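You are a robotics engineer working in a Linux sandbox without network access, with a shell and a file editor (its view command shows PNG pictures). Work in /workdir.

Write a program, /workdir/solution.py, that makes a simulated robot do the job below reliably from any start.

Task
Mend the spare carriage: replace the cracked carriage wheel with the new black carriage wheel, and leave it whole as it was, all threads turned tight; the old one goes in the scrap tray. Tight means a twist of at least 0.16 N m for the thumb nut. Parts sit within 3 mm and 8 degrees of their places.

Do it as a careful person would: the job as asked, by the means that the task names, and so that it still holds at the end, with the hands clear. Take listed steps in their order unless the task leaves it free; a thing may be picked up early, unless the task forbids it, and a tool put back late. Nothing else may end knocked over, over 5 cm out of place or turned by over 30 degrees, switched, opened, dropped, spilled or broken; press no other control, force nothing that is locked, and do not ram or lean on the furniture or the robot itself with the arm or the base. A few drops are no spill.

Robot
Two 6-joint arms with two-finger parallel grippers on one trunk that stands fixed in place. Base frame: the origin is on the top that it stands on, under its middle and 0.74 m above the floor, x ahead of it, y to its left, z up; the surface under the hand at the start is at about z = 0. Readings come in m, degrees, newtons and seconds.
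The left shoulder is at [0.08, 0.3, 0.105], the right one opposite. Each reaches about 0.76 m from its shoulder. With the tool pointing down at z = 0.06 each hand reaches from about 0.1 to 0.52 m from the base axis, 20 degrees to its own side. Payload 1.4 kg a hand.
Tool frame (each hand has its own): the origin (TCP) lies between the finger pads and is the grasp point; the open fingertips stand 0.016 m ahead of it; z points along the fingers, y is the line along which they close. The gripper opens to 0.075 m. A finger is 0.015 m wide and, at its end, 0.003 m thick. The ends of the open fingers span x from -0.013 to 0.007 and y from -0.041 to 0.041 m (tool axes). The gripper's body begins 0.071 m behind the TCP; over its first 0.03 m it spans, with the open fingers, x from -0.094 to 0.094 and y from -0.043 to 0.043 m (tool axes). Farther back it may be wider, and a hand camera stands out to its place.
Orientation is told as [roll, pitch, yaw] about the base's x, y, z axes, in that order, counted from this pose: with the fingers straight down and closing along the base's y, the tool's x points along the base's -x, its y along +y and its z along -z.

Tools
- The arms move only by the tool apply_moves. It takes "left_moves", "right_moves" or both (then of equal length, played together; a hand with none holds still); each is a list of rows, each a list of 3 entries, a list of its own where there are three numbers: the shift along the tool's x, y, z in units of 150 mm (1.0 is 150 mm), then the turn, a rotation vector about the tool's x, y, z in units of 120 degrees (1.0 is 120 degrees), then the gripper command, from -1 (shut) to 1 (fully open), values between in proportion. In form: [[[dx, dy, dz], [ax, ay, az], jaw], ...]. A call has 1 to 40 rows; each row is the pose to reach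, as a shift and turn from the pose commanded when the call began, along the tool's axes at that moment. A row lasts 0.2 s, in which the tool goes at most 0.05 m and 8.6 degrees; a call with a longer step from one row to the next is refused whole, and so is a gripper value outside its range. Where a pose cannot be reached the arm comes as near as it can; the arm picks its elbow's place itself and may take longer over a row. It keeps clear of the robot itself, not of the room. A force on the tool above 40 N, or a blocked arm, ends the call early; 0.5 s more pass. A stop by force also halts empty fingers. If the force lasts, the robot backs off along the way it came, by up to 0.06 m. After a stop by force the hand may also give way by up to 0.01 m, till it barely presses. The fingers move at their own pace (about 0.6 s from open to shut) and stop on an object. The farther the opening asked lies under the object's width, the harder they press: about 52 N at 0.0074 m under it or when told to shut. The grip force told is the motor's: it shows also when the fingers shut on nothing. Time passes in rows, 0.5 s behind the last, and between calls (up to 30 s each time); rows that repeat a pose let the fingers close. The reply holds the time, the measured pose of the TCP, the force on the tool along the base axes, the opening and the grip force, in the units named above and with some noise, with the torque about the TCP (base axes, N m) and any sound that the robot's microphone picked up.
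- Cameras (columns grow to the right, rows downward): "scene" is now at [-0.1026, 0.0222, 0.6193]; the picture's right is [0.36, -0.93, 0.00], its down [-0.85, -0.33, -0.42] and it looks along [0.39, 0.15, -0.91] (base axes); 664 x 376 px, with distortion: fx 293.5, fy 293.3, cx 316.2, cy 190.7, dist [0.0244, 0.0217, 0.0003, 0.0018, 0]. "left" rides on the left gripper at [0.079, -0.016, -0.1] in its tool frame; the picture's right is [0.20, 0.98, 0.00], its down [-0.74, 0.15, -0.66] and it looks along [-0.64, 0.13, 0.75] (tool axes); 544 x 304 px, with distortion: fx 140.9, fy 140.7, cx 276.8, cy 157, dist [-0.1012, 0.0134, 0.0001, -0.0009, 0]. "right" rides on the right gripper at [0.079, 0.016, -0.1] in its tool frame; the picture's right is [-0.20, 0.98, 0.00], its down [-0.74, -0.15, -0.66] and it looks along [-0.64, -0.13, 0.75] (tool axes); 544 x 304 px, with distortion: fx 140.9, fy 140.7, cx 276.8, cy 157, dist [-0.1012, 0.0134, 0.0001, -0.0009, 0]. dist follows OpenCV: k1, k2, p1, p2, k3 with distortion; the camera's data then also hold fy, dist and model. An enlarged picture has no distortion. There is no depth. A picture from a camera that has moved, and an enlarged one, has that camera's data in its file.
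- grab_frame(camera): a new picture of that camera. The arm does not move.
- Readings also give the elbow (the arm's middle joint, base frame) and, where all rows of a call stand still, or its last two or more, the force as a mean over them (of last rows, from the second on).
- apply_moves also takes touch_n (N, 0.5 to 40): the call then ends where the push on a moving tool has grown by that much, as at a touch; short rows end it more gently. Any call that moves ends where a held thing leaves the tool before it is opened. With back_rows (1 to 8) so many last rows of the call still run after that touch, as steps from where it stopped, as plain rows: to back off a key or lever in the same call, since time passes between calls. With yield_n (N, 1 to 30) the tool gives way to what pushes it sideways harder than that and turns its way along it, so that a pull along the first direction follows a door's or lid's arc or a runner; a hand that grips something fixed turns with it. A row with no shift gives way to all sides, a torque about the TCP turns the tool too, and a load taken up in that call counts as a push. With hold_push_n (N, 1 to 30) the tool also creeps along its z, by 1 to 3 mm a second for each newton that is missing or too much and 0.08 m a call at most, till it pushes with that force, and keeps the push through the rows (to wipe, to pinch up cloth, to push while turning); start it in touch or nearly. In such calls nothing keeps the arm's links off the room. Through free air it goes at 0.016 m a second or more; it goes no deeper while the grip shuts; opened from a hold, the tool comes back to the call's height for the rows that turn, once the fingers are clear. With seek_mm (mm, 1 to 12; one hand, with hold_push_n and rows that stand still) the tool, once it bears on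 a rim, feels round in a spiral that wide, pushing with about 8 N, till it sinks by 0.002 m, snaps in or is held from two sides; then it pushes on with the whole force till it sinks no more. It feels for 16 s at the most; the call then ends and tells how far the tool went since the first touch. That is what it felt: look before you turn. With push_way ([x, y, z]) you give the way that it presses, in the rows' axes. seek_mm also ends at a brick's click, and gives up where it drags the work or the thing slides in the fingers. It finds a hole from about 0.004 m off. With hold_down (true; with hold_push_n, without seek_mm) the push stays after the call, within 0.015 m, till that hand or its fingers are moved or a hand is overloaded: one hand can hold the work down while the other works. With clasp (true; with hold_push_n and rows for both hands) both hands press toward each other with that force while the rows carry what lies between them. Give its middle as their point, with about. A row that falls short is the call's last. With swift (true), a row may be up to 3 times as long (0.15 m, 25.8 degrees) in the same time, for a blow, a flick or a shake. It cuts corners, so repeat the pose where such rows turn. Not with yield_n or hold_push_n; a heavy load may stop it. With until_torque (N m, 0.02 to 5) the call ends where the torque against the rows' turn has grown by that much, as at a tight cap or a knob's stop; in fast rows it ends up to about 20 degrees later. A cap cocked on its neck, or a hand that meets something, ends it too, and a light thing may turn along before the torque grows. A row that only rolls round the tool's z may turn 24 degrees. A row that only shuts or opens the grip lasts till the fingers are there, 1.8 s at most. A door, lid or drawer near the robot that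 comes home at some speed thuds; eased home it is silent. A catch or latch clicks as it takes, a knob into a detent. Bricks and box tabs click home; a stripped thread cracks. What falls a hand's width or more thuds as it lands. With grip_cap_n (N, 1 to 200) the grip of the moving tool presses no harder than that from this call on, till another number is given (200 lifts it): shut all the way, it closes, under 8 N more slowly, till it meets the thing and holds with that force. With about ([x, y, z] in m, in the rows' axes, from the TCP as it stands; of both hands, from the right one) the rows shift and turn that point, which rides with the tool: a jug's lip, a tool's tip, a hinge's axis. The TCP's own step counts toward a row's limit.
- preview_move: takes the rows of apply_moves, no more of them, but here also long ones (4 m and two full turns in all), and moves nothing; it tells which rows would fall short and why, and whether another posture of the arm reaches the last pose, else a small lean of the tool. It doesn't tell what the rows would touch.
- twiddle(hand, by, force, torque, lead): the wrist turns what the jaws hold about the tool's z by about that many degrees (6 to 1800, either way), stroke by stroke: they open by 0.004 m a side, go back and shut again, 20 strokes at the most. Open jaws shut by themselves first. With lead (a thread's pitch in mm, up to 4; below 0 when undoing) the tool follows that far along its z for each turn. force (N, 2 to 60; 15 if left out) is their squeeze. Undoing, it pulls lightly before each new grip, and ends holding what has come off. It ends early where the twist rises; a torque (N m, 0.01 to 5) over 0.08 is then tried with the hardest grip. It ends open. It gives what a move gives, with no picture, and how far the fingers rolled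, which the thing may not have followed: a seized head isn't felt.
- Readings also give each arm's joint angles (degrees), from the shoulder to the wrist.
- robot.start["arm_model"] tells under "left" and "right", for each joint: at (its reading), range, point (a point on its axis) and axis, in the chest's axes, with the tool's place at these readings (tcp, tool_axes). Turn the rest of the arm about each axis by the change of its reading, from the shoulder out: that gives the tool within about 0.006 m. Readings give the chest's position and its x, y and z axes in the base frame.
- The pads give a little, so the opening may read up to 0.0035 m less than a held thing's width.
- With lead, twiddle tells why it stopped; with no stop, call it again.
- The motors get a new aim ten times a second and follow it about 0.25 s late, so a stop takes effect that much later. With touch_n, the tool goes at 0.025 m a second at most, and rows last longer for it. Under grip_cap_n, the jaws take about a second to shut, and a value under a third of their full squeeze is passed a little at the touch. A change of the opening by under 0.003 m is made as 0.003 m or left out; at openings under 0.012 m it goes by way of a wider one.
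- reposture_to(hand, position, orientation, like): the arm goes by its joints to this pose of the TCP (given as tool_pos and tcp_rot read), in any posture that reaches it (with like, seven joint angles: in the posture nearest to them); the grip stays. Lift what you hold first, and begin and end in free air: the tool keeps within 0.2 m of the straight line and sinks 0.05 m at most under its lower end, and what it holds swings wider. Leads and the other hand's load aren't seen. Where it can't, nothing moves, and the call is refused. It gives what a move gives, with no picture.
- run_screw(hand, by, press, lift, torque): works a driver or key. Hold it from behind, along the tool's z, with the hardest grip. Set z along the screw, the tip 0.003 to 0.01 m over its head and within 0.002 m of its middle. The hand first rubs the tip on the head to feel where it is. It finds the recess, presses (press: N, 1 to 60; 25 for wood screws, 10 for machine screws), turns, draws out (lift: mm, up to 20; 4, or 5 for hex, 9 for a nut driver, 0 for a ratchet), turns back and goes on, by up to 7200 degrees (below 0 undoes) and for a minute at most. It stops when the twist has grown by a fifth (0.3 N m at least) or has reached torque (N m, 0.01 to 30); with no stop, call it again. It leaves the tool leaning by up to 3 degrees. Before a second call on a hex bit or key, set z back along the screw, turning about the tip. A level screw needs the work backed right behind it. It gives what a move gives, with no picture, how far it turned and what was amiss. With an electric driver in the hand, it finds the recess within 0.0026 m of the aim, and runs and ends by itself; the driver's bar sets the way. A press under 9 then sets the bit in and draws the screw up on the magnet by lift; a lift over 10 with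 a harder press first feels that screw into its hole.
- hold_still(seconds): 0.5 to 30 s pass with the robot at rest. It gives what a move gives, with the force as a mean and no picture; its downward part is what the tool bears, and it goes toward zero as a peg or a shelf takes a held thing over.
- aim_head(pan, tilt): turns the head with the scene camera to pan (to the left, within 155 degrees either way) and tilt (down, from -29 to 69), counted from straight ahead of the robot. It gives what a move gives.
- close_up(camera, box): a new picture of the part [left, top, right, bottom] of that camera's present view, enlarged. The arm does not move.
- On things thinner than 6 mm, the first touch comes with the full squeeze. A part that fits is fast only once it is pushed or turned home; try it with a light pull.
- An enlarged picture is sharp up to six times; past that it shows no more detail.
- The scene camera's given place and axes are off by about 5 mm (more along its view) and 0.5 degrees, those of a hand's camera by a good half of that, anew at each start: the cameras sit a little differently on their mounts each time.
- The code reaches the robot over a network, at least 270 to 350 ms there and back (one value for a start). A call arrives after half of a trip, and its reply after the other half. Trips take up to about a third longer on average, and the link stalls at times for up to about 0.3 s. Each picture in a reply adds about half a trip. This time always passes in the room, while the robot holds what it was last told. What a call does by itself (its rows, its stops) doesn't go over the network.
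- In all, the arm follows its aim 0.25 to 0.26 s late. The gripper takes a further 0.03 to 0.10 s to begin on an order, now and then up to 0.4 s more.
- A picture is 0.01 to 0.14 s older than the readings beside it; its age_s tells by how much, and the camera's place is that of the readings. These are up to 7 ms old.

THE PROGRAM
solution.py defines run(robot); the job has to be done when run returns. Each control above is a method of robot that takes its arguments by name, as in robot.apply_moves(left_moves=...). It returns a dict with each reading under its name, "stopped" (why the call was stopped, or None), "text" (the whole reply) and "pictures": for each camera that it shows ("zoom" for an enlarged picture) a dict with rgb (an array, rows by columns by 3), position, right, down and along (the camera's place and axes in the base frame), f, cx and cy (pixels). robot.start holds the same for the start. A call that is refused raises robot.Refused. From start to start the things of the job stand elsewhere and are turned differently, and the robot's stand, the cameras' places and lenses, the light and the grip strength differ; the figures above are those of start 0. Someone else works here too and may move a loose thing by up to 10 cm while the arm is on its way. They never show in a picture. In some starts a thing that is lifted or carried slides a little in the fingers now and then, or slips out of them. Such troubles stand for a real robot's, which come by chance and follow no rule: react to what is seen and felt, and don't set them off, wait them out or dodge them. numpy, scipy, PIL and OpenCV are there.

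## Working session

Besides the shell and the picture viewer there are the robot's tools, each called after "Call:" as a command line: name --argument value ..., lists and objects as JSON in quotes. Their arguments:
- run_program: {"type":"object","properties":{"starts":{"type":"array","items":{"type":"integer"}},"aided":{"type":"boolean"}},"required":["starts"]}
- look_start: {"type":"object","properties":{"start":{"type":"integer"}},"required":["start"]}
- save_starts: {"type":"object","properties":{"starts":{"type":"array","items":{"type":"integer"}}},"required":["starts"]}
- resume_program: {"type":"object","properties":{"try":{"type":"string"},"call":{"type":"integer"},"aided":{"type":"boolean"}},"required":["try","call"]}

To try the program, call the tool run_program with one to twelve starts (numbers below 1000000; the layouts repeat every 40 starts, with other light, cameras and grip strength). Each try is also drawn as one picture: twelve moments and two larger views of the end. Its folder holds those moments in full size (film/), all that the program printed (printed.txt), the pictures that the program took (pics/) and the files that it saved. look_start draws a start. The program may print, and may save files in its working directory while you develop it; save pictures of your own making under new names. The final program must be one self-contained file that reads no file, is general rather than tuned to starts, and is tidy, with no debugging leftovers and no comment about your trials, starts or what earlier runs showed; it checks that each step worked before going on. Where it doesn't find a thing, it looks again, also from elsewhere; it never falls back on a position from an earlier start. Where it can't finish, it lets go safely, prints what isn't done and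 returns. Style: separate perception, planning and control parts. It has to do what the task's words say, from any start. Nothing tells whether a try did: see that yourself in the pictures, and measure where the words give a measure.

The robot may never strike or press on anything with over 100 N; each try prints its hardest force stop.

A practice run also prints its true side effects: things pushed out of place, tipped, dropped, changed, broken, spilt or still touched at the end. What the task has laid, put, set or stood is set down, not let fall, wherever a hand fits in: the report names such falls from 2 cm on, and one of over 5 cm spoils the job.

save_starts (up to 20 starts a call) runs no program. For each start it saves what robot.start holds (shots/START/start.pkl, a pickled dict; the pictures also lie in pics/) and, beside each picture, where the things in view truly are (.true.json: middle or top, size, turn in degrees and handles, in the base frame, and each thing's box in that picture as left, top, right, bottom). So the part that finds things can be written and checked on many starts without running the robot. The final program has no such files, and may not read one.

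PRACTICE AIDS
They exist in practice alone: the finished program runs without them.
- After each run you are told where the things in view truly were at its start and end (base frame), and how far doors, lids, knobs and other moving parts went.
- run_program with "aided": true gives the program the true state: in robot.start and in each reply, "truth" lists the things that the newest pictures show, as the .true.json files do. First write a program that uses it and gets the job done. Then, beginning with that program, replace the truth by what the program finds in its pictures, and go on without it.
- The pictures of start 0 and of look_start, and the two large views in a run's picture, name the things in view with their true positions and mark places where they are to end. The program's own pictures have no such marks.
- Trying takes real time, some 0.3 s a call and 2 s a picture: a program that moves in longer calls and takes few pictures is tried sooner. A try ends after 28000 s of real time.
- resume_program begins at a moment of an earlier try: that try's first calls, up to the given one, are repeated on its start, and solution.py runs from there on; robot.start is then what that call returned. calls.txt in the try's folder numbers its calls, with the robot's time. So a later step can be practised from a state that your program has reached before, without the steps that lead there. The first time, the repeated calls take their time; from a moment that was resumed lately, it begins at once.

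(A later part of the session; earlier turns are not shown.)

```bash
cd /workdir && ls -la . src dev && cat dev/build.sh && wc -l src/*.py
```

```text
.:
total 76
drwxr-xr-x  8 agent agent  4096 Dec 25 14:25 .
drwxr-xr-x 22 root  root   4096 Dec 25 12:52 ..
drwxr-xr-x  2 agent agent  4096 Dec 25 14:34 dev
drwxr-xr-x  2 agent agent  4096 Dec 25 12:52 pics
drwxr-xr-x 24 agent agent  4096 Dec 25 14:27 runs
drwxr-xr-x 42 agent agent  4096 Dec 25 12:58 shots
-rw-r--r--  1 agent agent 38908 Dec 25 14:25 solution.py
drwxr-xr-x  2 agent agent  4096 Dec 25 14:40 src
drwxr-xr-x  3 agent agent  4096 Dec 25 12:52 start0

dev:
total 88
drwxr-xr-x 2 agent agent 4096 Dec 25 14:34 .
drwxr-xr-x 8 agent agent 4096 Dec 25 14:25 ..
-rw-r--r-- 1 agent agent 1323 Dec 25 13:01 base.py
-rwxr-xr-x 1 agent agent  146 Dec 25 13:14 build.sh
-rw-r--r-- 1 agent agent 3848 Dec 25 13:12 calib.py
-rw-r--r-- 1 agent agent 2048 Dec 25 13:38 common.py
-rw-r--r-- 1 agent agent  468 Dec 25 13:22 dbg.py
-rw-r--r-- 1 agent agent 1689 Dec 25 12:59 kin.py
-rw-r--r-- 1 agent agent 1417 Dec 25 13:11 lib.py
-rw-r--r-- 1 agent agent  758 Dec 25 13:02 mont.py
-rw-r--r-- 1 agent agent 1843 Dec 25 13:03 ortho.py
-rw-r--r-- 1 agent agent 1119 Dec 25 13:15 plot.py
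-rw-r--r-- 1 agent agent 1294 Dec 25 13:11 t1.py
-rw-r--r-- 1 agent agent 1601 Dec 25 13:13 t2.py
-rw-r--r-- 1 agent agent 1843 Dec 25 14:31 t3.py
-rw-r--r-- 1 agent agent 1417 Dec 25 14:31 t4.py
-rw-r--r-- 1 agent agent  714 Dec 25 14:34 t5.py
-rw-r--r-- 1 agent agent 1499 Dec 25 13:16 x1.py
-rw-r--r-- 1 agent agent 2721 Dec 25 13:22 x2.py
-rw-r--r-- 1 agent agent  818 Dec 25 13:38 x3.py
-rw-r--r-- 1 agent agent 3405 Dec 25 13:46 x4.py
-rw-r--r-- 1 agent agent 1470 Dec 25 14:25 x5.py

src:
total 80
drwxr-xr-x 2 agent agent  4096 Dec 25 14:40 .
drwxr-xr-x 8 agent agent  4096 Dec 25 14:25 ..
-rw-r--r-- 1 agent agent  3554 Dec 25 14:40 a_geometry.py
-rw-r--r-- 1 agent agent 12262 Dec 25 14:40 b_models.py
-rw-r--r-- 1 agent agent  9867 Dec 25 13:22 c_fit.py
-rw-r--r-- 1 agent agent 10637 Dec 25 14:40 d_scene.py
-rw-r--r-- 1 agent agent  4468 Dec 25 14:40 e_kin.py
-rw-r--r-- 1 agent agent 10839 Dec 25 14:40 f_plan.py
-rw-r--r-- 1 agent agent 10779 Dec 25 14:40 g_arm.py
#!/bin/bash
# usage: build.sh [extra files]
cd /workdir; cat src/*.py "$@" > solution.py; python3 -m py_compile solution.py && rm -rf __pycache__
  122 src/a_geometry.py
  252 src/b_models.py
  179 src/c_fit.py
  192 src/d_scene.py
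   84 src/e_kin.py
  197 src/f_plan.py
  218 src/g_arm.py
 1244 total
```

```bash
cd /workdir && cat src/a_geometry.py src/b_models.py
```

```text
"""Mend the spare carriage: swap its cracked wheel for the new one.

The arms are soft and their readings are millimetres and degrees off, so every
approach is measured with the hand camera against a model of the parts.

Sections: geometry, models of the things, perception, planning, control, the job.
Lengths are in metres, angles in degrees, poses are 4 x 4 matrices.
"""
import itertools

import cv2
import numpy as np
from scipy import linalg, ndimage, spatial
from scipy.spatial.transform import Rotation


# ======================================================================
# Geometry
# ======================================================================

MM = 0.001
UP = np.array([0.0, 0.0, 1.0])
FINGERS_DOWN = np.diag([-1.0, 1.0, -1.0])


def frame(rot=None, pos=None):
    out = np.eye(4)
    if rot is not None:
        out[:3, :3] = rot
    if pos is not None:
        out[:3, 3] = pos
    return out


def shift(x=0.0, y=0.0, z=0.0):
    return frame(pos=(x, y, z))


def spin(axis, degrees):
    """Pure rotation about the axis 'x', 'y' or 'z'."""
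    c, s = np.cos(np.radians(degrees)), np.sin(np.radians(degrees))
    i, j = {"x": (1, 2), "y": (2, 0), "z": (0, 1)}[axis]
    out = np.eye(4)
    out[i, i], out[i, j], out[j, i], out[j, j] = c, -s, s, c
    return out


def inverse(pose):
    return frame(pose[:3, :3].T, -pose[:3, :3].T @ pose[:3, 3])


def moved(pose, points):
    """Points carried by a pose, or by each of a stack of poses."""
    if pose.ndim == 2:
        return np.asarray(points) @ pose[:3, :3].T + pose[:3, 3]
    return np.asarray(points) @ np.swapaxes(pose[..., :3, :3], -1, -2) + pose[..., None, :3, 3]


def rotations(vectors):
    """Rotation matrices of rotation vectors (radians)."""
    return Rotation.from_rotvec(np.reshape(vectors, (-1, 3))).as_matrix().reshape(np.shape(vectors) + (3,))


def pose_error(target, pose):
    """Shift and rotation vector, along the base's axes, from a pose to a target."""
    turn = target[..., :3, :3] @ np.swapaxes(pose[..., :3, :3], -1, -2)
    vectors = Rotation.from_matrix(turn.reshape(-1, 3, 3)).as_rotvec().reshape(turn.shape[:-1])
    return np.concatenate([target[..., :3, 3] - pose[..., :3, 3], vectors], -1)


def corrected(pose, error):
    """A pose after a shift and a turn along the base's axes."""
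    out = np.array(pose)
    out[..., :3, :3] = rotations(error[..., 3:]) @ pose[..., :3, :3]
    out[..., :3, 3] += error[..., :3]
    return out


def from_twist(twist):
    """Pose from a shift and a rotation vector (radians)."""
    return frame(rotations(twist[3:]), twist[:3])


def to_twist(pose):
    return np.r_[pose[:3, 3], Rotation.from_matrix(pose[:3, :3]).as_rotvec()]


def between(a, b, share):
    """The pose that share of the way from a to b."""
    return a @ from_twist(to_twist(inverse(a) @ b) * share)


def gap(a, b):
    """Distance and angle between two poses."""
    twist = to_twist(inverse(a) @ b)
    return np.linalg.norm(twist[:3]), np.degrees(np.linalg.norm(twist[3:]))


def wrapped(degrees, period=360.0):
    return (degrees + period / 2) % period - period / 2


def bearing(vector):
    return np.degrees(np.arctan2(vector[..., 1], vector[..., 0]))


def heading(pose):
    return bearing(pose[:3, 0])


def tilt(pose):
    return np.degrees(np.arccos(np.clip(pose[2, 2], -1.0, 1.0)))


def upright(pos, yaw=0.0):
    return frame(pos=pos) @ spin("z", yaw)


def unit(vectors):
    vectors = np.asarray(vectors, float)
    return vectors / np.maximum(np.linalg.norm(vectors, axis=-1, keepdims=True), 1e-12)


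# ======================================================================
# Models of the things
# ======================================================================
# A model is a list of pieces, from the lowest up. A piece hides what lies
# under it and shows edges. Each edge says how its inside differs from its
# outside: weights on log red, green and blue, and the step that counts fully.

CONTRASTS = {
    "steel": ((0.0, 0.0, 1.0), 0.45),
    "dark": ((-0.3, -0.4, -0.3), 0.45),
    "light": ((0.3, 0.4, 0.3), 0.35),
    "brass": ((0.6, 0.4, -1.0), 0.5),
    "blue": ((-1.0, 0.0, 1.0), 0.5),
    "red": ((1.0, -1.0, 0.0), 0.4),
    "not red": ((-1.0, 1.0, 0.0), 0.4),
    "grey": ((-1.0, 0.0, 1.0), 0.25),
    "any": ((0.0, 0.0, 0.0), 0.3),
}
CONTRAST_NAMES = list(CONTRASTS)
CONTRAST_WEIGHTS = np.array([np.array(w) / step for w, step in CONTRASTS.values()], np.float32)
ANY = CONTRAST_NAMES.index("any")

# The carriage's frame: x runs from the single post to the pair, z = 0 is the table.
POSTS = np.array([[-40.0, 0.0], [36.0, 52.0], [36.0, -52.0]]) * MM
POST_TOP, POST_SHOULDER, PITCH = 65 * MM, 60.3 * MM, 1.25 * MM
NEST_HALF = np.array([81.0, 94.0]) * MM
WHEEL_SEAT, SPACER_SEAT, TOP_PLATE_SEAT, NUT_SEAT = 20 * MM, 32 * MM, 44 * MM, 53 * MM
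NUT_HEIGHT, WHEEL_HEIGHT, SPACER_HEIGHT = 14 * MM, 12 * MM, 12 * MM
TOP_PLATE_THICKNESS, BLOCK_TOP, BLOCK_MIDDLE = 8 * MM, 28 * MM, 32 * MM
TRAY_HALF, TRAY_RIM, TRAY_FLOOR = np.array([65.0, 55.0]) * MM, 30 * MM, 4 * MM
FINGERTIP, BACK_OF_HAND, LINK_RADIUS, ELBOW_RADIUS = 16 * MM, (-0.044, 0.0, -0.11), 0.05, 0.08


def edge_rows(points, tangents, contrast):
    """Edge samples as rows: point, tangent (inside on its left), contrast."""
    return np.c_[points, unit(tangents), np.full(len(points), CONTRAST_NAMES.index(contrast))]


def circle_points(radius, z, angles, centre=(0.0, 0.0)):
    return np.c_[centre[0] + radius * np.cos(angles), centre[1] + radius * np.sin(angles),
                 np.full(len(angles), z)]


def circle(radius, z, contrast, centre=(0.0, 0.0), count=24, start=0.0, sweep=2 * np.pi):
    angles = start + (np.arange(count) + 0.5) / count * sweep
    tangents = np.c_[-np.sin(angles), np.cos(angles), np.zeros(count)]
    return edge_rows(circle_points(radius, z, angles, centre), tangents, contrast)


def line(a, b, contrast, spacing=4 * MM):
    a, b = np.array(a, float), np.array(b, float)
    count = max(1, int(round(np.linalg.norm(b - a) / spacing)))
    shares = (np.arange(count)[:, None] + 0.5) / count
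    return edge_rows(a + shares * (b - a), np.tile(b - a, (count, 1)), contrast)


def rectangle(x0, x1, y0, y1):
    return np.array([[x0, y0], [x1, y0], [x1, y1], [x0, y1]])


class Piece:
    """A convex piece with edges that look the same from everywhere."""

    def __init__(self, hull=(), edges=()):
        self.hull = np.array(hull, float).reshape(-1, 3)
        self.fixed = np.vstack([np.zeros((0, 7)), *edges])

    def edges(self, eye):
        return self.fixed


class Drum(Piece):
    """An upright cylinder; its outline depends on where it is seen from."""

    def __init__(self, radius, z0, z1, contrast=None, edges=(), count=40):
        angles = np.linspace(0, 2 * np.pi, 20, endpoint=False)
        super().__init__(np.vstack([circle_points(radius, z, angles) for z in (z0, z1)]), edges)
        self.radius, self.z0, self.z1, self.contrast, self.count = radius, z0, z1, contrast, count

    def edges(self, eye):
        if self.contrast is None:
            return self.fixed
        toward = np.arctan2(eye[1], eye[0])
        half = np.arccos(min(1.0, self.radius / max(np.hypot(eye[0], eye[1]), 1e-9)))
        near = int(self.count * half / np.pi)
        rows = [self.fixed, circle(self.radius, self.z1, self.contrast, count=self.count - near,
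                                   start=toward + half, sweep=2 * (np.pi - half))]
        if near:
            rows.append(circle(self.radius, self.z0, self.contrast, count=near,
                               start=toward - half, sweep=2 * half))
            low, high = (circle_points(self.radius, z, np.array([toward - half, toward + half]))
                         for z in (self.z0, self.z1))
            rows += [line(high[0], low[0], self.contrast, 3 * MM), line(low[1], high[1], self.contrast, 3 * MM)]
        return np.vstack(rows)


class Slab(Piece):
    """An upright prism; shows the top edge of a side that faces away, else the bottom edge."""

    def __init__(self, corners, z0, z1, contrast=None, sides=None, edges=(), spacing=4 * MM):
        super().__init__([[*c, z] for c in corners for z in (z0, z1)], edges)
        if sides is None:
            sides = [(a + (b - a) * 0.06, b - (b - a) * 0.06) for a, b in zip(corners, np.roll(corners, -1, 0))]
        self.sides = [(np.array(a), np.array(b), *(line([*a, z], [*b, z], contrast, spacing) for z in (z0, z1)))
                      for a, b in (sides if contrast else [])]

    def edges(self, eye):
        rows = [self.fixed]
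        for a, b, bottom, top in self.sides:
            faces_eye = (b - a)[1] * (eye[0] - a[0]) - (b - a)[0] * (eye[1] - a[1]) > 0
            rows.append(bottom if faces_eye else top)
        return np.vstack(rows)


def placed(model, pose):
    """A model is a list of (piece, pose); this gives it at another pose."""
    return [(piece, pose @ at) for piece, at in model]


def model_of(*pieces):
    return [(piece, np.eye(4)) for piece in pieces]


def masked(model):
    """The same shape, only to hide things."""
    return [(Piece(piece.hull), at) for piece, at in model]


def make_base():
    top = 8.4 * MM
    holes = [circle(2.45 * MM, top, "dark", (x * MM, y * MM), 10) for x in (-5.1, -25.1, -45.1) for y in (-50, 50)]
    return model_of(Slab(rectangle(-61.7, 61.7, -74.7, 74.7) * MM, top, top, "steel", edges=holes))


def make_wheel(tyre):
    rings = [circle(9.4 * MM, WHEEL_HEIGHT, "red", count=28), circle(6.2 * MM, WHEEL_HEIGHT, "not red", count=20)]
    return model_of(Drum(18.2 * MM, 2.9 * MM, 9.1 * MM, tyre), Drum(13 * MM, 11 * MM, WHEEL_HEIGHT, edges=rings))


def make_top_plate():
    def sides(*rows):
        return [(np.array(row[:2]) * MM, np.array(row[2:]) * MM) for row in rows]

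    def holes(posts):
        return [circle(4.6 * MM, TOP_PLATE_THICKNESS, "any", post, 12) for post in posts]

    stem = Slab(rectangle(-55, 21, -15, 15) * MM, 0.0, TOP_PLATE_THICKNESS, "blue", edges=holes(POSTS[:1]),
                sides=sides((-51, -15, 17, -15), (17, 15, -51, 15), (-55, 11, -55, -11)), spacing=3 * MM)
    bar = Slab(rectangle(21, 51, -67, 67) * MM, 0.0, TOP_PLATE_THICKNESS, "blue", edges=holes(POSTS[1:]),
               sides=sides((21, -21, 21, -63), (25, -67, 47, -67), (51, -63, 51, 63), (47, 67, 25, 67),
                           (21, 63, 21, 21)), spacing=3 * MM)
    block = Slab(rectangle(17, 47, -10, 10) * MM, TOP_PLATE_THICKNESS, BLOCK_TOP)
    return model_of(stem, bar, block)


def make_tray():
    (x, y), corner = TRAY_HALF, 10 * MM
    sides = [((corner - x, -y), (x - corner, -y)), ((x, corner - y), (x, y - corner)),
             ((x - corner, y), (corner - x, y)), ((-x, y - corner), (-x, corner - y))]
    return model_of(Slab(rectangle(-x, x, -y, y), 1 * MM, TRAY_RIM, "red", sides=sides))


def make_post(length):
    return model_of(Drum(4 * MM, 0.0, length))


def make_hand(opening):
    """The hand as its camera sees it, in the tool's frame."""
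    tip = [(6.5, 0, 16), (-6, 0, 16), (6.5, 3, 16), (-6, 3, 16), (9, 0, -11), (-27, 0, -11), (6, 8.5, -11), (-27, 8.5, -11)]
    root = [(9, 0, -11), (-27, 0, -11), (6, 8.5, -11), (-27, 8.5, -11),
            (12, 0, -60), (-70, 0, -60), (8, 33, -60), (-70, 33, -60)]
    pieces = [Piece((np.array(points) * MM + (0, opening / 2, 0)) * (1, side, 1))
              for side in (1, -1) for points in (tip, root)]
    body = Piece([(x, y, z) for x in (-0.095, 0.012) for y in (-0.05, 0.05) for z in (-0.062, -0.12)])
    return model_of(*pieces, body)


def make_fingertips(opening):
    """The outlines of the two fingertips, in the tool's frame."""
    def tip(side):
        def at(x, y, z):
            return x * MM, side * (opening / 2 + y * MM), z * MM
        runs = [(at(4.4, 7.6, -8), at(5.8, 2.9, 13)), (at(5.5, 2.2, 15.6), at(5.5, 0.2, 15.6)),
                (at(3.5, 0, 15.6), at(-4.5, 0, 15.6)), (at(-7, 0, 13.6), at(-15, 0, 6))]
        return Piece(edges=[line(*(run if side < 0 else run[::-1]), "any", 1 * MM) for run in runs])
    return model_of(tip(1), tip(-1))


def make_box(x0, x1, y, z0, z1):
    return Slab(rectangle(x0, x1, -y, y), z0, z1)


HAND_BODY = [make_box(-0.094, 0.012, 0.05, -0.13, -0.071), make_box(0.012, 0.094, 0.03, -0.115, -0.071),
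             make_box(-0.07, 0.012, 0.06, -0.071, -0.03), make_box(-0.04, 0.01, 0.048, -0.03, FINGERTIP)]
TRUNK = [(Drum(0.055, 0.0, 0.05), np.eye(4)), (Drum(0.03, 0.05, 0.45), spin("y", -11))] + [
    (make_box(-0.045, 0.045, 0.105, 0.0, 0.015), shift(0.06, y)) for y in (-0.3, 0.3)]
NEST = model_of(make_box(-NEST_HALF[0], NEST_HALF[0], NEST_HALF[1], 0.0, 8 * MM))
TRAY_WALLS = [(make_box(half - 7 * MM, half, other, 0.0, TRAY_RIM), spin("z", turn))
              for (half, other), turns in ((TRAY_HALF, (0, 180)), (TRAY_HALF[::-1], (90, 270))) for turn in turns]
BASE = make_base()
NEW_WHEEL = make_wheel("dark")
CRACKED_WHEEL = make_wheel("any")
TOP_PLATE = make_top_plate()
NUT = model_of(Drum(14.65 * MM, 3.8 * MM, NUT_HEIGHT, "brass", [circle(4.2 * MM, NUT_HEIGHT, "any", count=16)]))
SPACER = model_of(Drum(8 * MM, 0.0, SPACER_HEIGHT, "any", [circle(4.5 * MM, SPACER_HEIGHT, "any", count=20)]))



class Kind:
    """A sort of thing: its model, the headings to try, and its look from afar.

    The look is the colour that sets it off from the table (weights, and from where to where
    that counts) and the size and height of that patch. A part that gets handled also has the
    point between the pads, how high over its foot the fingertips stay, and its width there.
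    """

    def __init__(self, name, model, look, turns=(0.0,), point=None, tip=None, width=None):
        self.name, self.model, self.look, self.turns = name, model, look, turns
        self.point, self.tip, self.width = point, tip, width
        self.hull = np.vstack([moved(at, piece.hull) for piece, at in model])
        self.radius, self.height = np.linalg.norm(self.hull[:, :2], axis=1).max(), self.hull[:, 2].max()
        self.round = len(turns) == 1
        self.opening = None if width is None else width + 17 * MM


def make_carriage(parts):
    """The carriage with these (model, pose) on it."""
    layers = [(masked(SPACER), shift(*post, WHEEL_SEAT - SPACER_HEIGHT)) for post in POSTS] + list(parts)
    for post in POSTS:
        top = max(moved(at, model[0][0].hull)[:, 2].max() for model, at in layers
                  if model is TOP_PLATE or np.allclose(at[:2, 3], post))
        if top < POST_TOP:
            layers.append((make_post(POST_TOP - top), shift(*post, top)))
    return BASE + [entry for model, at in sorted(layers, key=lambda layer: layer[1][2, 3]) for entry in placed(model, at)]


BLUE, RED, BRASS = ((-1, 0, 1), (0.6, 0.9)), ((1, -1, 0), (0.2, 0.4)), ((0.2, 0.8, -1), (0.12, 0.35))
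BLACK, GREY = ((-0.6, -0.7, 0.3), (0.1, 0.45)), ((-1, 0, 1), (0.1, 0.35))
ALL_ROUND = tuple(range(0, 360, 10))
WHOLE_CARRIAGE = make_carriage([(TOP_PLATE, shift(z=TOP_PLATE_SEAT))] + [
    (model, shift(*post, z)) for post in POSTS
    for model, z in ((masked(NEW_WHEEL), WHEEL_SEAT), (masked(SPACER), SPACER_SEAT), (NUT, NUT_SEAT))])

CARRIAGE_KIND = Kind("carriage", WHOLE_CARRIAGE, (*BLUE, 0.05, 0.05), ALL_ROUND)
TRAY_KIND = Kind("scrap tray", make_tray(), (*RED, 0.06, 0.015), ALL_ROUND[:18])
TOP_PLATE_KIND = Kind("top plate", TOP_PLATE, (*BLUE, 0.05, 0.008), ALL_ROUND, (BLOCK_MIDDLE, 0, 18 * MM), 11 * MM, 20 * MM)
NUT_KIND = Kind("thumb nut", NUT, (*BRASS, 0.016, 0.01), point=(0, 0, 9 * MM), tip=3 * MM, width=30 * MM)
SPACER_KIND = Kind("spacer", SPACER, (*GREY, 0.011, 0.007), point=(0, 0, 7 * MM), tip=2.5 * MM, width=16 * MM)
NEW_WHEEL_KIND, CRACKED_WHEEL_KIND = (
    Kind(name, model, (*colour, 0.02, 0.007), point=(0, 0, 6 * MM), tip=1.5 * MM, width=37 * MM)
    for name, model, colour in (("new wheel", NEW_WHEEL, BLACK), ("cracked wheel", CRACKED_WHEEL, GREY)))
```

```bash
cd /workdir && cat src/c_fit.py src/d_scene.py
```

```text
# ======================================================================
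# Perception: fitting models to pictures
# ======================================================================

class Picture:
    """A picture with its camera. 'pose' is the camera's place as the robot reads it."""

    def __init__(self, shot):
        self.rgb = cv2.GaussianBlur(np.asarray(shot["rgb"], np.float32), (0, 0), 0.7)
        self.height, self.width = self.rgb.shape[:2]
        self.focal, self.centre = float(shot["f"]), np.array([shot["cx"], shot["cy"]], float)
        axes = np.array([shot["right"], shot["down"], shot["along"]], float).T
        self.pose = frame(Rotation.from_matrix(axes).as_matrix(), shot["position"])
        self.distortion = np.array(shot.get("dist", np.zeros(5)), float)
        self.floor = 0.06 * float(np.percentile(self.rgb, 80)) + 2.0

    def logs(self, rgb):
        return np.log(rgb + self.floor)

    def project(self, points):
        """Pixels of points given in the camera's frame."""
        flat = points[..., :2] / np.maximum(points[..., 2:], 0.01)
        if self.distortion.any():
            squared = np.minimum((flat ** 2).sum(-1, keepdims=True), 6.0)
            flat = flat * (1 + self.distortion[0] * squared + self.distortion[1] * squared ** 2)
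        return flat * self.focal + self.centre

    def rays(self, pixels):
        """Directions of pixels in the camera's frame."""
        matrix = np.array([[self.focal, 0, self.centre[0]], [0, self.focal, self.centre[1]], [0, 0, 1]])
        flat = cv2.undistortPoints(np.array(pixels, float).reshape(-1, 1, 2), matrix, self.distortion)[:, 0]
        return np.c_[flat, np.ones(len(flat))]

    def inside(self, pixels, margin=0):
        return ((pixels >= margin) & (pixels <= (self.width - 1 - margin, self.height - 1 - margin))).all(-1)

    def colours(self, pixels):
        pixels = np.asarray(pixels, np.float32)
        return cv2.remap(self.rgb, pixels[..., 0], pixels[..., 1], cv2.INTER_LINEAR, borderMode=cv2.BORDER_REPLICATE)

    def paint(self, canvas, model, values):
        """Fill the outlines of a model that is given in the camera's frame."""
        for (piece, at), value in zip(model, values):
            if len(piece.hull):
                points = moved(at, piece.hull)
                if points[:, 2].max() > 0.02:
                    pixels = np.clip(self.project(points), -8000, 8000).round().astype(np.int32)
                    cv2.fillConvexPoly(canvas, cv2.convexHull(pixels), value)
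        return canvas

    def outline(self, model):
        return self.paint(np.zeros((self.height, self.width), np.uint8), model, itertools.repeat(1))


def spread(metres, degrees):
    """How far off a guessed pose may be, along and about its own three axes."""
    return np.r_[np.broadcast_to(metres, 3), np.radians(np.broadcast_to(degrees, 3))]


class Fit:
    """Fits a model's edges to a picture. Poses lead from the model to the camera.

    'cover' is a model, in the camera's frame, of what stands in front.
    """

    def __init__(self, picture, model, guess, doubt, cover=()):
        self.picture, self.model, self.guess, self.doubt = picture, model, guess, doubt
        self.covered = picture.outline(cover)
        self.pose, self.share, self.count, self.covariance = guess, 0.0, 0, np.diag(doubt ** 2)

    def samples(self, pose, with_hidden=False):
        """The model's edge samples that show at this pose."""
        eye = inverse(pose)[:3, 3]
        rows, layers = [], []
        for layer, (piece, at) in enumerate(self.model, 1):
            edges = piece.edges(moved(inverse(at), eye))
            rows.append(np.c_[moved(at, edges[:, :3]), edges[:, 3:6] @ at[:3, :3].T, edges[:, 6]])
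            layers.append(np.full(len(edges), layer))
        rows, layers = np.vstack(rows), np.concatenate(layers)
        picture = self.picture
        canvas = picture.paint(np.zeros_like(self.covered), placed(self.model, pose), itertools.count(1))
        if not with_hidden:
            canvas[self.covered > 0] = 255
        canvas = cv2.dilate(canvas, np.ones((7, 7), np.uint8))
        points = moved(pose, rows[:, :3])
        pixels = picture.project(points)
        within = picture.inside(pixels, 3)
        u, v = np.clip(pixels, 0, (picture.width - 1, picture.height - 1)).astype(int).T
        return rows[(points[:, 2] > 0.03) & np.where(within, canvas[v, u] <= layers, with_hidden)]

    def in_picture(self, rows, pose):
        """Pixels and outward normals of edge samples."""
        pixels = self.picture.project(moved(pose, rows[:, :3]))
        along = unit(self.picture.project(moved(pose, rows[:, :3] + 1e-4 * rows[:, 3:6])) - pixels)
        return pixels, np.c_[-along[:, 1], along[:, 0]]

    @staticmethod
    def agreement(kinds, step):
        """How well a step in log colour suits each kind of edge (1: fully)."""
        signed = np.einsum("n...c,nc->n...", step, CONTRAST_WEIGHTS[kinds])
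        unsigned = np.abs(step).max(-1) / CONTRASTS["any"][1]
        return np.where((kinds == ANY).reshape((-1,) + (1,) * (signed.ndim - 1)), unsigned, signed)

    def search(self, reach, turns=(0.0,), scales=(1.0,), keep=3):
        """The best poses among those that show the model up to 'reach' pixels elsewhere."""
        picture = self.picture
        logs = cv2.GaussianBlur(picture.logs(picture.rgb), (0, 0), 1.6)
        steps = np.arange(-reach, reach + 1, 2 if reach < 50 else 3).astype(int)
        shifts = np.stack(np.meshgrid(steps, steps), -1).reshape(-1, 2)
        found = []
        for turn, scale in itertools.product(turns, scales):
            pose = frame(self.guess[:3, :3], self.guess[:3, 3] * scale) @ spin("z", turn)
            rows = self.samples(pose, with_hidden=True)
            rows = rows[::max(1, len(rows) // 130)]
            if len(rows) < 8:
                continue
            pixels, normals = self.in_picture(rows, pose)
            sides, shown = [], True
            for offset in (-3.0 * normals, 3.0 * normals):
                spots = (pixels + offset).round().astype(int)[:, None] + shifts
                u, v = np.clip(spots[..., 0], 0, picture.width - 1), np.clip(spots[..., 1], 0, picture.height - 1)
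                shown = shown & (u == spots[..., 0]) & (v == spots[..., 1]) & (self.covered[v, u] == 0)
                sides.append(logs[v, u])
            merit = np.clip(self.agreement(rows[:, 6].astype(int), sides[0] - sides[1]), -0.5, 1.0)
            score = np.where(shown, merit, 0.15).mean(0)
            for _ in range(keep):
                best = int(np.argmax(score))
                middle = pixels.mean(0)
                before, after = unit(picture.rays([middle, middle + shifts[best]]))
                found.append((score[best], from_twist(np.r_[0, 0, 0, np.cross(before, after)]) @ pose))
                score[np.abs(shifts - shifts[best]).max(1) < 9] = -9.0
        return [pose for _, pose in sorted(found, key=lambda item: -item[0])[:keep]]

    def nearest_edges(self, rows, pixels, normals, reach):
        """For each sample, how far along its normal the most likely edge lies, and its merit."""
        offsets = np.arange(-reach - 3.0, reach + 3.01, 0.5)
        profile = self.picture.colours(pixels[:, None] + offsets[None, :, None] * normals[:, None])
        logs = self.picture.logs(profile)
        slope = np.linalg.norm(profile[:, 2:] - profile[:, :-2], axis=-1)[:, 3:-3]
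        merit = self.agreement(rows[:, 6].astype(int), logs[:, :-8] - logs[:, 8:])[:, 1:-1]
        before, here, after = slope[:, :-2], slope[:, 1:-1], slope[:, 2:]
        offsets = offsets[5:-5]
        merit = np.where((here >= before) & (here > after), np.clip(merit, 0, 1.5), 0.0)
        best = np.argmax(merit * np.exp(-0.5 * (offsets / reach) ** 2), 1)
        pick = np.arange(len(rows)), best
        bend = np.minimum(before[pick] - 2 * here[pick] + after[pick], -1e-6)
        fine = np.clip(0.25 * (before[pick] - after[pick]) / bend, -0.25, 0.25)
        return offsets[best] + fine, np.minimum(merit[pick], 1.0)

    def refine(self, pose, reaches=(9, 6, 4, 3, 2)):
        """Draw the model onto the picture's edges; gives (share of edges met, their number, pose, covariance)."""
        prior = np.diag(self.doubt ** -2.0)
        for reach in reaches:
            rows = self.samples(pose)
            if len(rows) < 10:
                return 0.0, 0, pose, np.diag(self.doubt ** 2)
            pixels, normals = self.in_picture(rows, pose)
            offsets, merit = self.nearest_edges(rows, pixels, normals, reach)
            targets = pixels + offsets[:, None] * normals
            for _ in range(4):
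                points = moved(pose, rows[:, :3])
                miss = ((targets - self.picture.project(points)) * normals).sum(1)
                across = -(normals * points[:, :2]).sum(1) / points[:, 2]
                pull = (np.c_[normals, across] * (self.picture.focal / points[:, 2:])) @ pose[:3, :3]
                slopes = np.c_[pull, np.cross(rows[:, :3], pull)]
                weights = np.where(merit > 0.25, merit, 0.0) / (1 + (miss / (0.35 * reach)) ** 2) ** 2 / 1.5
                normal_matrix = slopes.T @ (weights[:, None] * slopes) + prior
                off_guess = to_twist(inverse(self.guess) @ pose)
                pose = pose @ from_twist(np.linalg.solve(normal_matrix, slopes.T @ (weights * miss) - prior @ off_guess))
        met = (merit > 0.3) & (np.abs(miss) < 1.3)
        return float(met.mean()), int(met.sum()), pose, np.linalg.inv(normal_matrix)

    def solve(self, reach=0, turns=(0.0,), scales=(1.0,)):
        starts = [self.guess] + (self.search(reach, turns, scales) if reach else [])
        self.share, self.count, self.pose, self.covariance = max(
            (self.refine(start) for start in starts), key=lambda result: result[0] * result[1])
        return self



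# ======================================================================
# Perception: the scene
# ======================================================================

def close_up(robot, camera, wide, points, margin=10, least=90, most=380):
    """An enlarged picture of the part of a camera's view that holds points (in its frame)."""
    size = np.array([wide.width, wide.height], float)
    pixels = np.clip(wide.project(points), 0, size)
    low, high = pixels.min(0) - margin, pixels.max(0) + margin
    half = np.clip(((high - low) / size).max() * size[0], least, most) * size / size[0] / 2
    middle = np.clip((low + high) / 2, half, size - half)
    box = [int(round(v)) for v in (*(middle - half), *(middle + half))]
    return Picture(robot.close_up(camera=camera, box=box)["pictures"]["zoom"])


def on_level(eye, ray, z):
    """Where a ray from the eye meets a height."""
    return eye + ray * (z - eye[2]) / min(ray[2], -1e-6)


class Overview:
    """A picture of the table. 'body' is a model of the robot; 'seeds' are points that mostly show bare table."""

    BEFORE_THE_TRUNK = np.array([(x, y, 0.0) for x in np.arange(0.09, 0.26, 0.01) for y in np.arange(-0.18, 0.181, 0.01)])

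    def __init__(self, picture, camera, body, seeds=BEFORE_THE_TRUNK):
        self.picture, self.to_camera = picture, inverse(camera)
        self.body = placed(body, self.to_camera)
        self.hidden = picture.outline(self.body) > 0
        logs = picture.logs(cv2.GaussianBlur(picture.rgb, (0, 0), 0.8))
        steep = np.hypot(*np.gradient(logs, axis=(0, 1))).max(-1)
        seeds, shown = self.pixels(seeds)
        seeds = tuple(index[shown | ~shown.any()] for index in seeds)
        table = np.median(logs[seeds], 0)
        self.tint = logs - table
        warmth = (self.tint @ (1, 0, -1)) / max(table[0] - table[2], 0.2)
        plain = (np.abs(warmth) < 0.5) & (np.abs(self.tint @ (1, -2, 1)) < 0.13) & ~self.hidden
        plain &= steep < max(0.03, 4.0 * np.median(steep[seeds]))
        self.plain = cv2.morphologyEx(plain.astype(np.uint8), cv2.MORPH_OPEN, np.ones((5, 5), np.uint8)) > 0
        labels = cv2.connectedComponents(self.plain.astype(np.uint8), connectivity=4)[1]
        self.table = self.plain & np.isin(labels, np.flatnonzero(np.bincount(labels[seeds]) > 15))

    def pixels(self, points):
        """Row and column of points, and whether the picture shows them."""
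        points = moved(self.to_camera, points)
        pixels = self.picture.project(points)
        u, v = np.clip(pixels, 0, (self.picture.width - 1, self.picture.height - 1)).round().astype(int).T
        return (v, u), self.picture.inside(pixels) & (points[:, 2] > 0.05) & ~self.hidden[v, u]

    def outline(self, model, margin=0):
        mask = self.picture.outline(placed(model, self.to_camera))
        return cv2.dilate(mask, np.ones((2 * margin + 1,) * 2, np.uint8)) > 0

    def spots(self, kind, known, most=5):
        """Places on the table where a thing of this kind may stand, the likeliest first."""
        weights, step, size, height = kind.look
        cell, corner, cells = 3 * MM, np.array([0.0, -0.75, height]), (275, 500)
        points = corner + cell * np.c_[np.indices(cells).reshape(2, -1).T, np.zeros(np.prod(cells))]
        pixels, shown = self.pixels(points)
        strange = shown & ~(self.plain | self.outline(known + TRUNK, 1))[pixels]
        strength = np.clip((self.tint @ weights - step[0]) / (step[1] - step[0]), 0, 1)[pixels] * strange
        clutter = np.where(shown, strange, 0.5)

        def mean_between(values, inner, outer):
            steps = np.arange(-int(outer / cell), int(outer / cell) + 1) * cell
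            radii = np.hypot(*np.meshgrid(steps, steps))
            ring = ((radii >= inner) & (radii <= outer)).astype(np.float32)
            return cv2.filter2D(values.reshape(cells).astype(np.float32), -1, ring / ring.sum())

        score = mean_between(strength, 0, size) * (1.05 - mean_between(clutter, 1.5 * size + 0.012, 2 * size + 0.03)) ** 2
        score = cv2.GaussianBlur(score, (0, 0), 0.3 * size / cell)
        peaks = np.flatnonzero((score == ndimage.maximum_filter(score, int(3 * size / cell))) & (score > 0.02))
        return list(points[peaks[np.argsort(-score.ravel()[peaks])][:most]] * (1, 1, 0))

    def examine(self, robot, kind, spot, known):
        """Enlarge a spot and fit the kind's model there; gives the fit and the pose on the table."""
        guess = self.to_camera @ upright(spot)
        around = circle_points(kind.radius * 1.25, kind.height / 2, np.linspace(0, 2 * np.pi, 12))
        picture = close_up(robot, "scene", self.picture, moved(guess, around), least=self.picture.width / 6)
        reach = int(min(max(0.017, 0.4 * kind.radius) * picture.focal / guess[2, 3], 75))
        doubt = spread((0.03, 0.03, 0.006), (0.7, 0.7, 0.01 if kind.round else 8.0))
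        fit = Fit(picture, kind.model, guess, doubt, self.body + placed(known, self.to_camera)).solve(reach, kind.turns)
        pose, eye = picture.pose @ fit.pose, picture.pose[:3, 3]
        return fit, upright(on_level(eye, pose[:3, 3] - eye, 0.0), heading(pose))

    def find(self, robot, kind, known, near=None):
        """The fit and pose of a thing of this kind that is not among the known things, or None."""
        spots = self.spots(kind, known)
        if near is not None:
            spots.sort(key=lambda spot: np.linalg.norm(spot - near) > 0.16)
        for spot in spots:
            fit, pose = self.examine(robot, kind, spot, known)
            if fit.share > 0.65 and fit.count >= 0.45 * len(fit.samples(fit.pose, with_hidden=True)):
                return fit, pose
        return None


def palest_post(fit):
    """The post whose wheel is the palest in a fit of the whole carriage: the cracked wheel is not black."""
    picture, shades = fit.picture, []
    canvas = picture.paint(np.zeros_like(fit.covered), placed(fit.model, fit.pose), itertools.count(1))
    for post in POSTS:
        tyre = next(k for k, (_, at) in enumerate(fit.model, 1) if np.allclose(at[:3, 3], (*post, WHEEL_SEAT)))
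        shown = cv2.erode((canvas == tyre).astype(np.uint8), np.ones((3, 3), np.uint8)) > 0
        shades.append(np.median(picture.rgb[shown].mean(1)) if shown.sum() > 10 else 0.0)
    return int(np.argmax(shades))


class Room:
    """What the overviews show of the room: where the table is free, and what stands on it.

    Where the table does not show, something is taken to stand, as tall as it may be.
    """

    CELL, CORNER, CELLS = 0.01, np.array([-0.15, -0.85, 0.0]), (111, 171, 41)

    def __init__(self, overviews, known):
        points = self.CORNER + self.CELL * np.indices(self.CELLS).reshape(3, -1).T
        clear, taken, free = (np.zeros(self.CELLS, bool) for _ in range(3))
        for view in overviews:
            pixels, shown = view.pixels(points)
            explained = view.outline(known + TRUNK, 5)
            plain = cv2.dilate(view.plain.astype(np.uint8), np.ones((5, 5), np.uint8)) > 0
            clear |= (shown & (plain | explained)[pixels]).reshape(self.CELLS)
            free |= (shown & view.table[pixels]).reshape(self.CELLS)
            taken |= shown.reshape(self.CELLS)
        solid = taken[..., :1] & ~np.logical_or.accumulate(clear, 2)
        self.distances = self.CELL * (ndimage.distance_transform_edt(~solid) - ndimage.distance_transform_edt(solid))
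        self.elbow_room = self.CELL * ndimage.distance_transform_edt(free[..., 0])

    def clearance(self, points):
        """How far points are from whatever stands in the room; below zero within it."""
        cells = np.moveaxis((points - self.CORNER) / self.CELL, -1, 0)
        return ndimage.map_coordinates(self.distances, cells, order=1, mode="nearest")

    def elbow_room_at(self, spots):
        return self.elbow_room[tuple(((spots - self.CORNER) / self.CELL).round().astype(int)[:, :2].T)]

    def free_spots(self, radius):
        """Places on the table with that much bare table all round."""
        cells = np.argwhere(self.elbow_room > radius)
        return self.CORNER + self.CELL * np.c_[cells, np.zeros(len(cells))]


class Part:
    """A loose thing. 'seat' is its place in the carriage's frame, 'lift' how far it stands over that.

    'place' is "carriage", "table", "tray", "hand" or "lost"; 'pose' is where it was last known to be.
    """

    def __init__(self, kind, seat=None, pose=None):
        self.kind, self.seat, self.pose, self.lift = kind, seat, pose, 0.0
        self.place = "carriage" if pose is None else "table"


class Bench:
    """Where the things are, as far as that is known."""

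    def __init__(self, carriage, cracked_post):
        def on_posts(kinds, z):
            return [Part(kind, shift(*post, z)) for kind, post in zip(kinds, POSTS)]

        self.carriage, self.room = carriage, None
        wheels = on_posts([CRACKED_WHEEL_KIND if k == cracked_post else NEW_WHEEL_KIND for k in range(3)], WHEEL_SEAT)
        spacers, self.nuts = on_posts([SPACER_KIND] * 3, SPACER_SEAT), on_posts([NUT_KIND] * 3, NUT_SEAT)
        self.top_plate = Part(TOP_PLATE_KIND, shift(z=TOP_PLATE_SEAT))
        self.cracked_wheel, self.spacer = wheels[cracked_post], spacers[cracked_post]
        self.new_wheel, self.tray = Part(NEW_WHEEL_KIND, self.cracked_wheel.seat), Part(TRAY_KIND)
        self.new_wheel.place = self.tray.place = "lost"
        self.parts = [self.tray, self.new_wheel, *wheels, *spacers, self.top_plate, *self.nuts]

    def pose_of(self, part):
        return self.carriage @ shift(z=part.lift) @ part.seat if part.place == "carriage" else part.pose

    def carriage_model(self, unsure=None, without=None):
        """The carriage as it is now, in its own frame; the edges of an unsure part are not to be trusted."""
        def model(part):
            faint = part is unsure or part.kind in (SPACER_KIND, CRACKED_WHEEL_KIND)
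            return masked(part.kind.model) if faint and part is not self.top_plate else part.kind.model

        return make_carriage([(model(part), shift(z=part.lift) @ part.seat) for part in self.parts
                              if part.place == "carriage" and part is not without])

    def things(self, without=None, hollow=False):
        """A model of all that is known on the table; 'hollow' gives the tray as its walls."""
        model = placed(NEST + self.carriage_model(without=without), self.carriage)
        for part in self.parts:
            if part.place in ("table", "tray") and part is not without:
                model += placed(TRAY_WALLS if hollow and part is self.tray else part.kind.model, part.pose)
        return model
```

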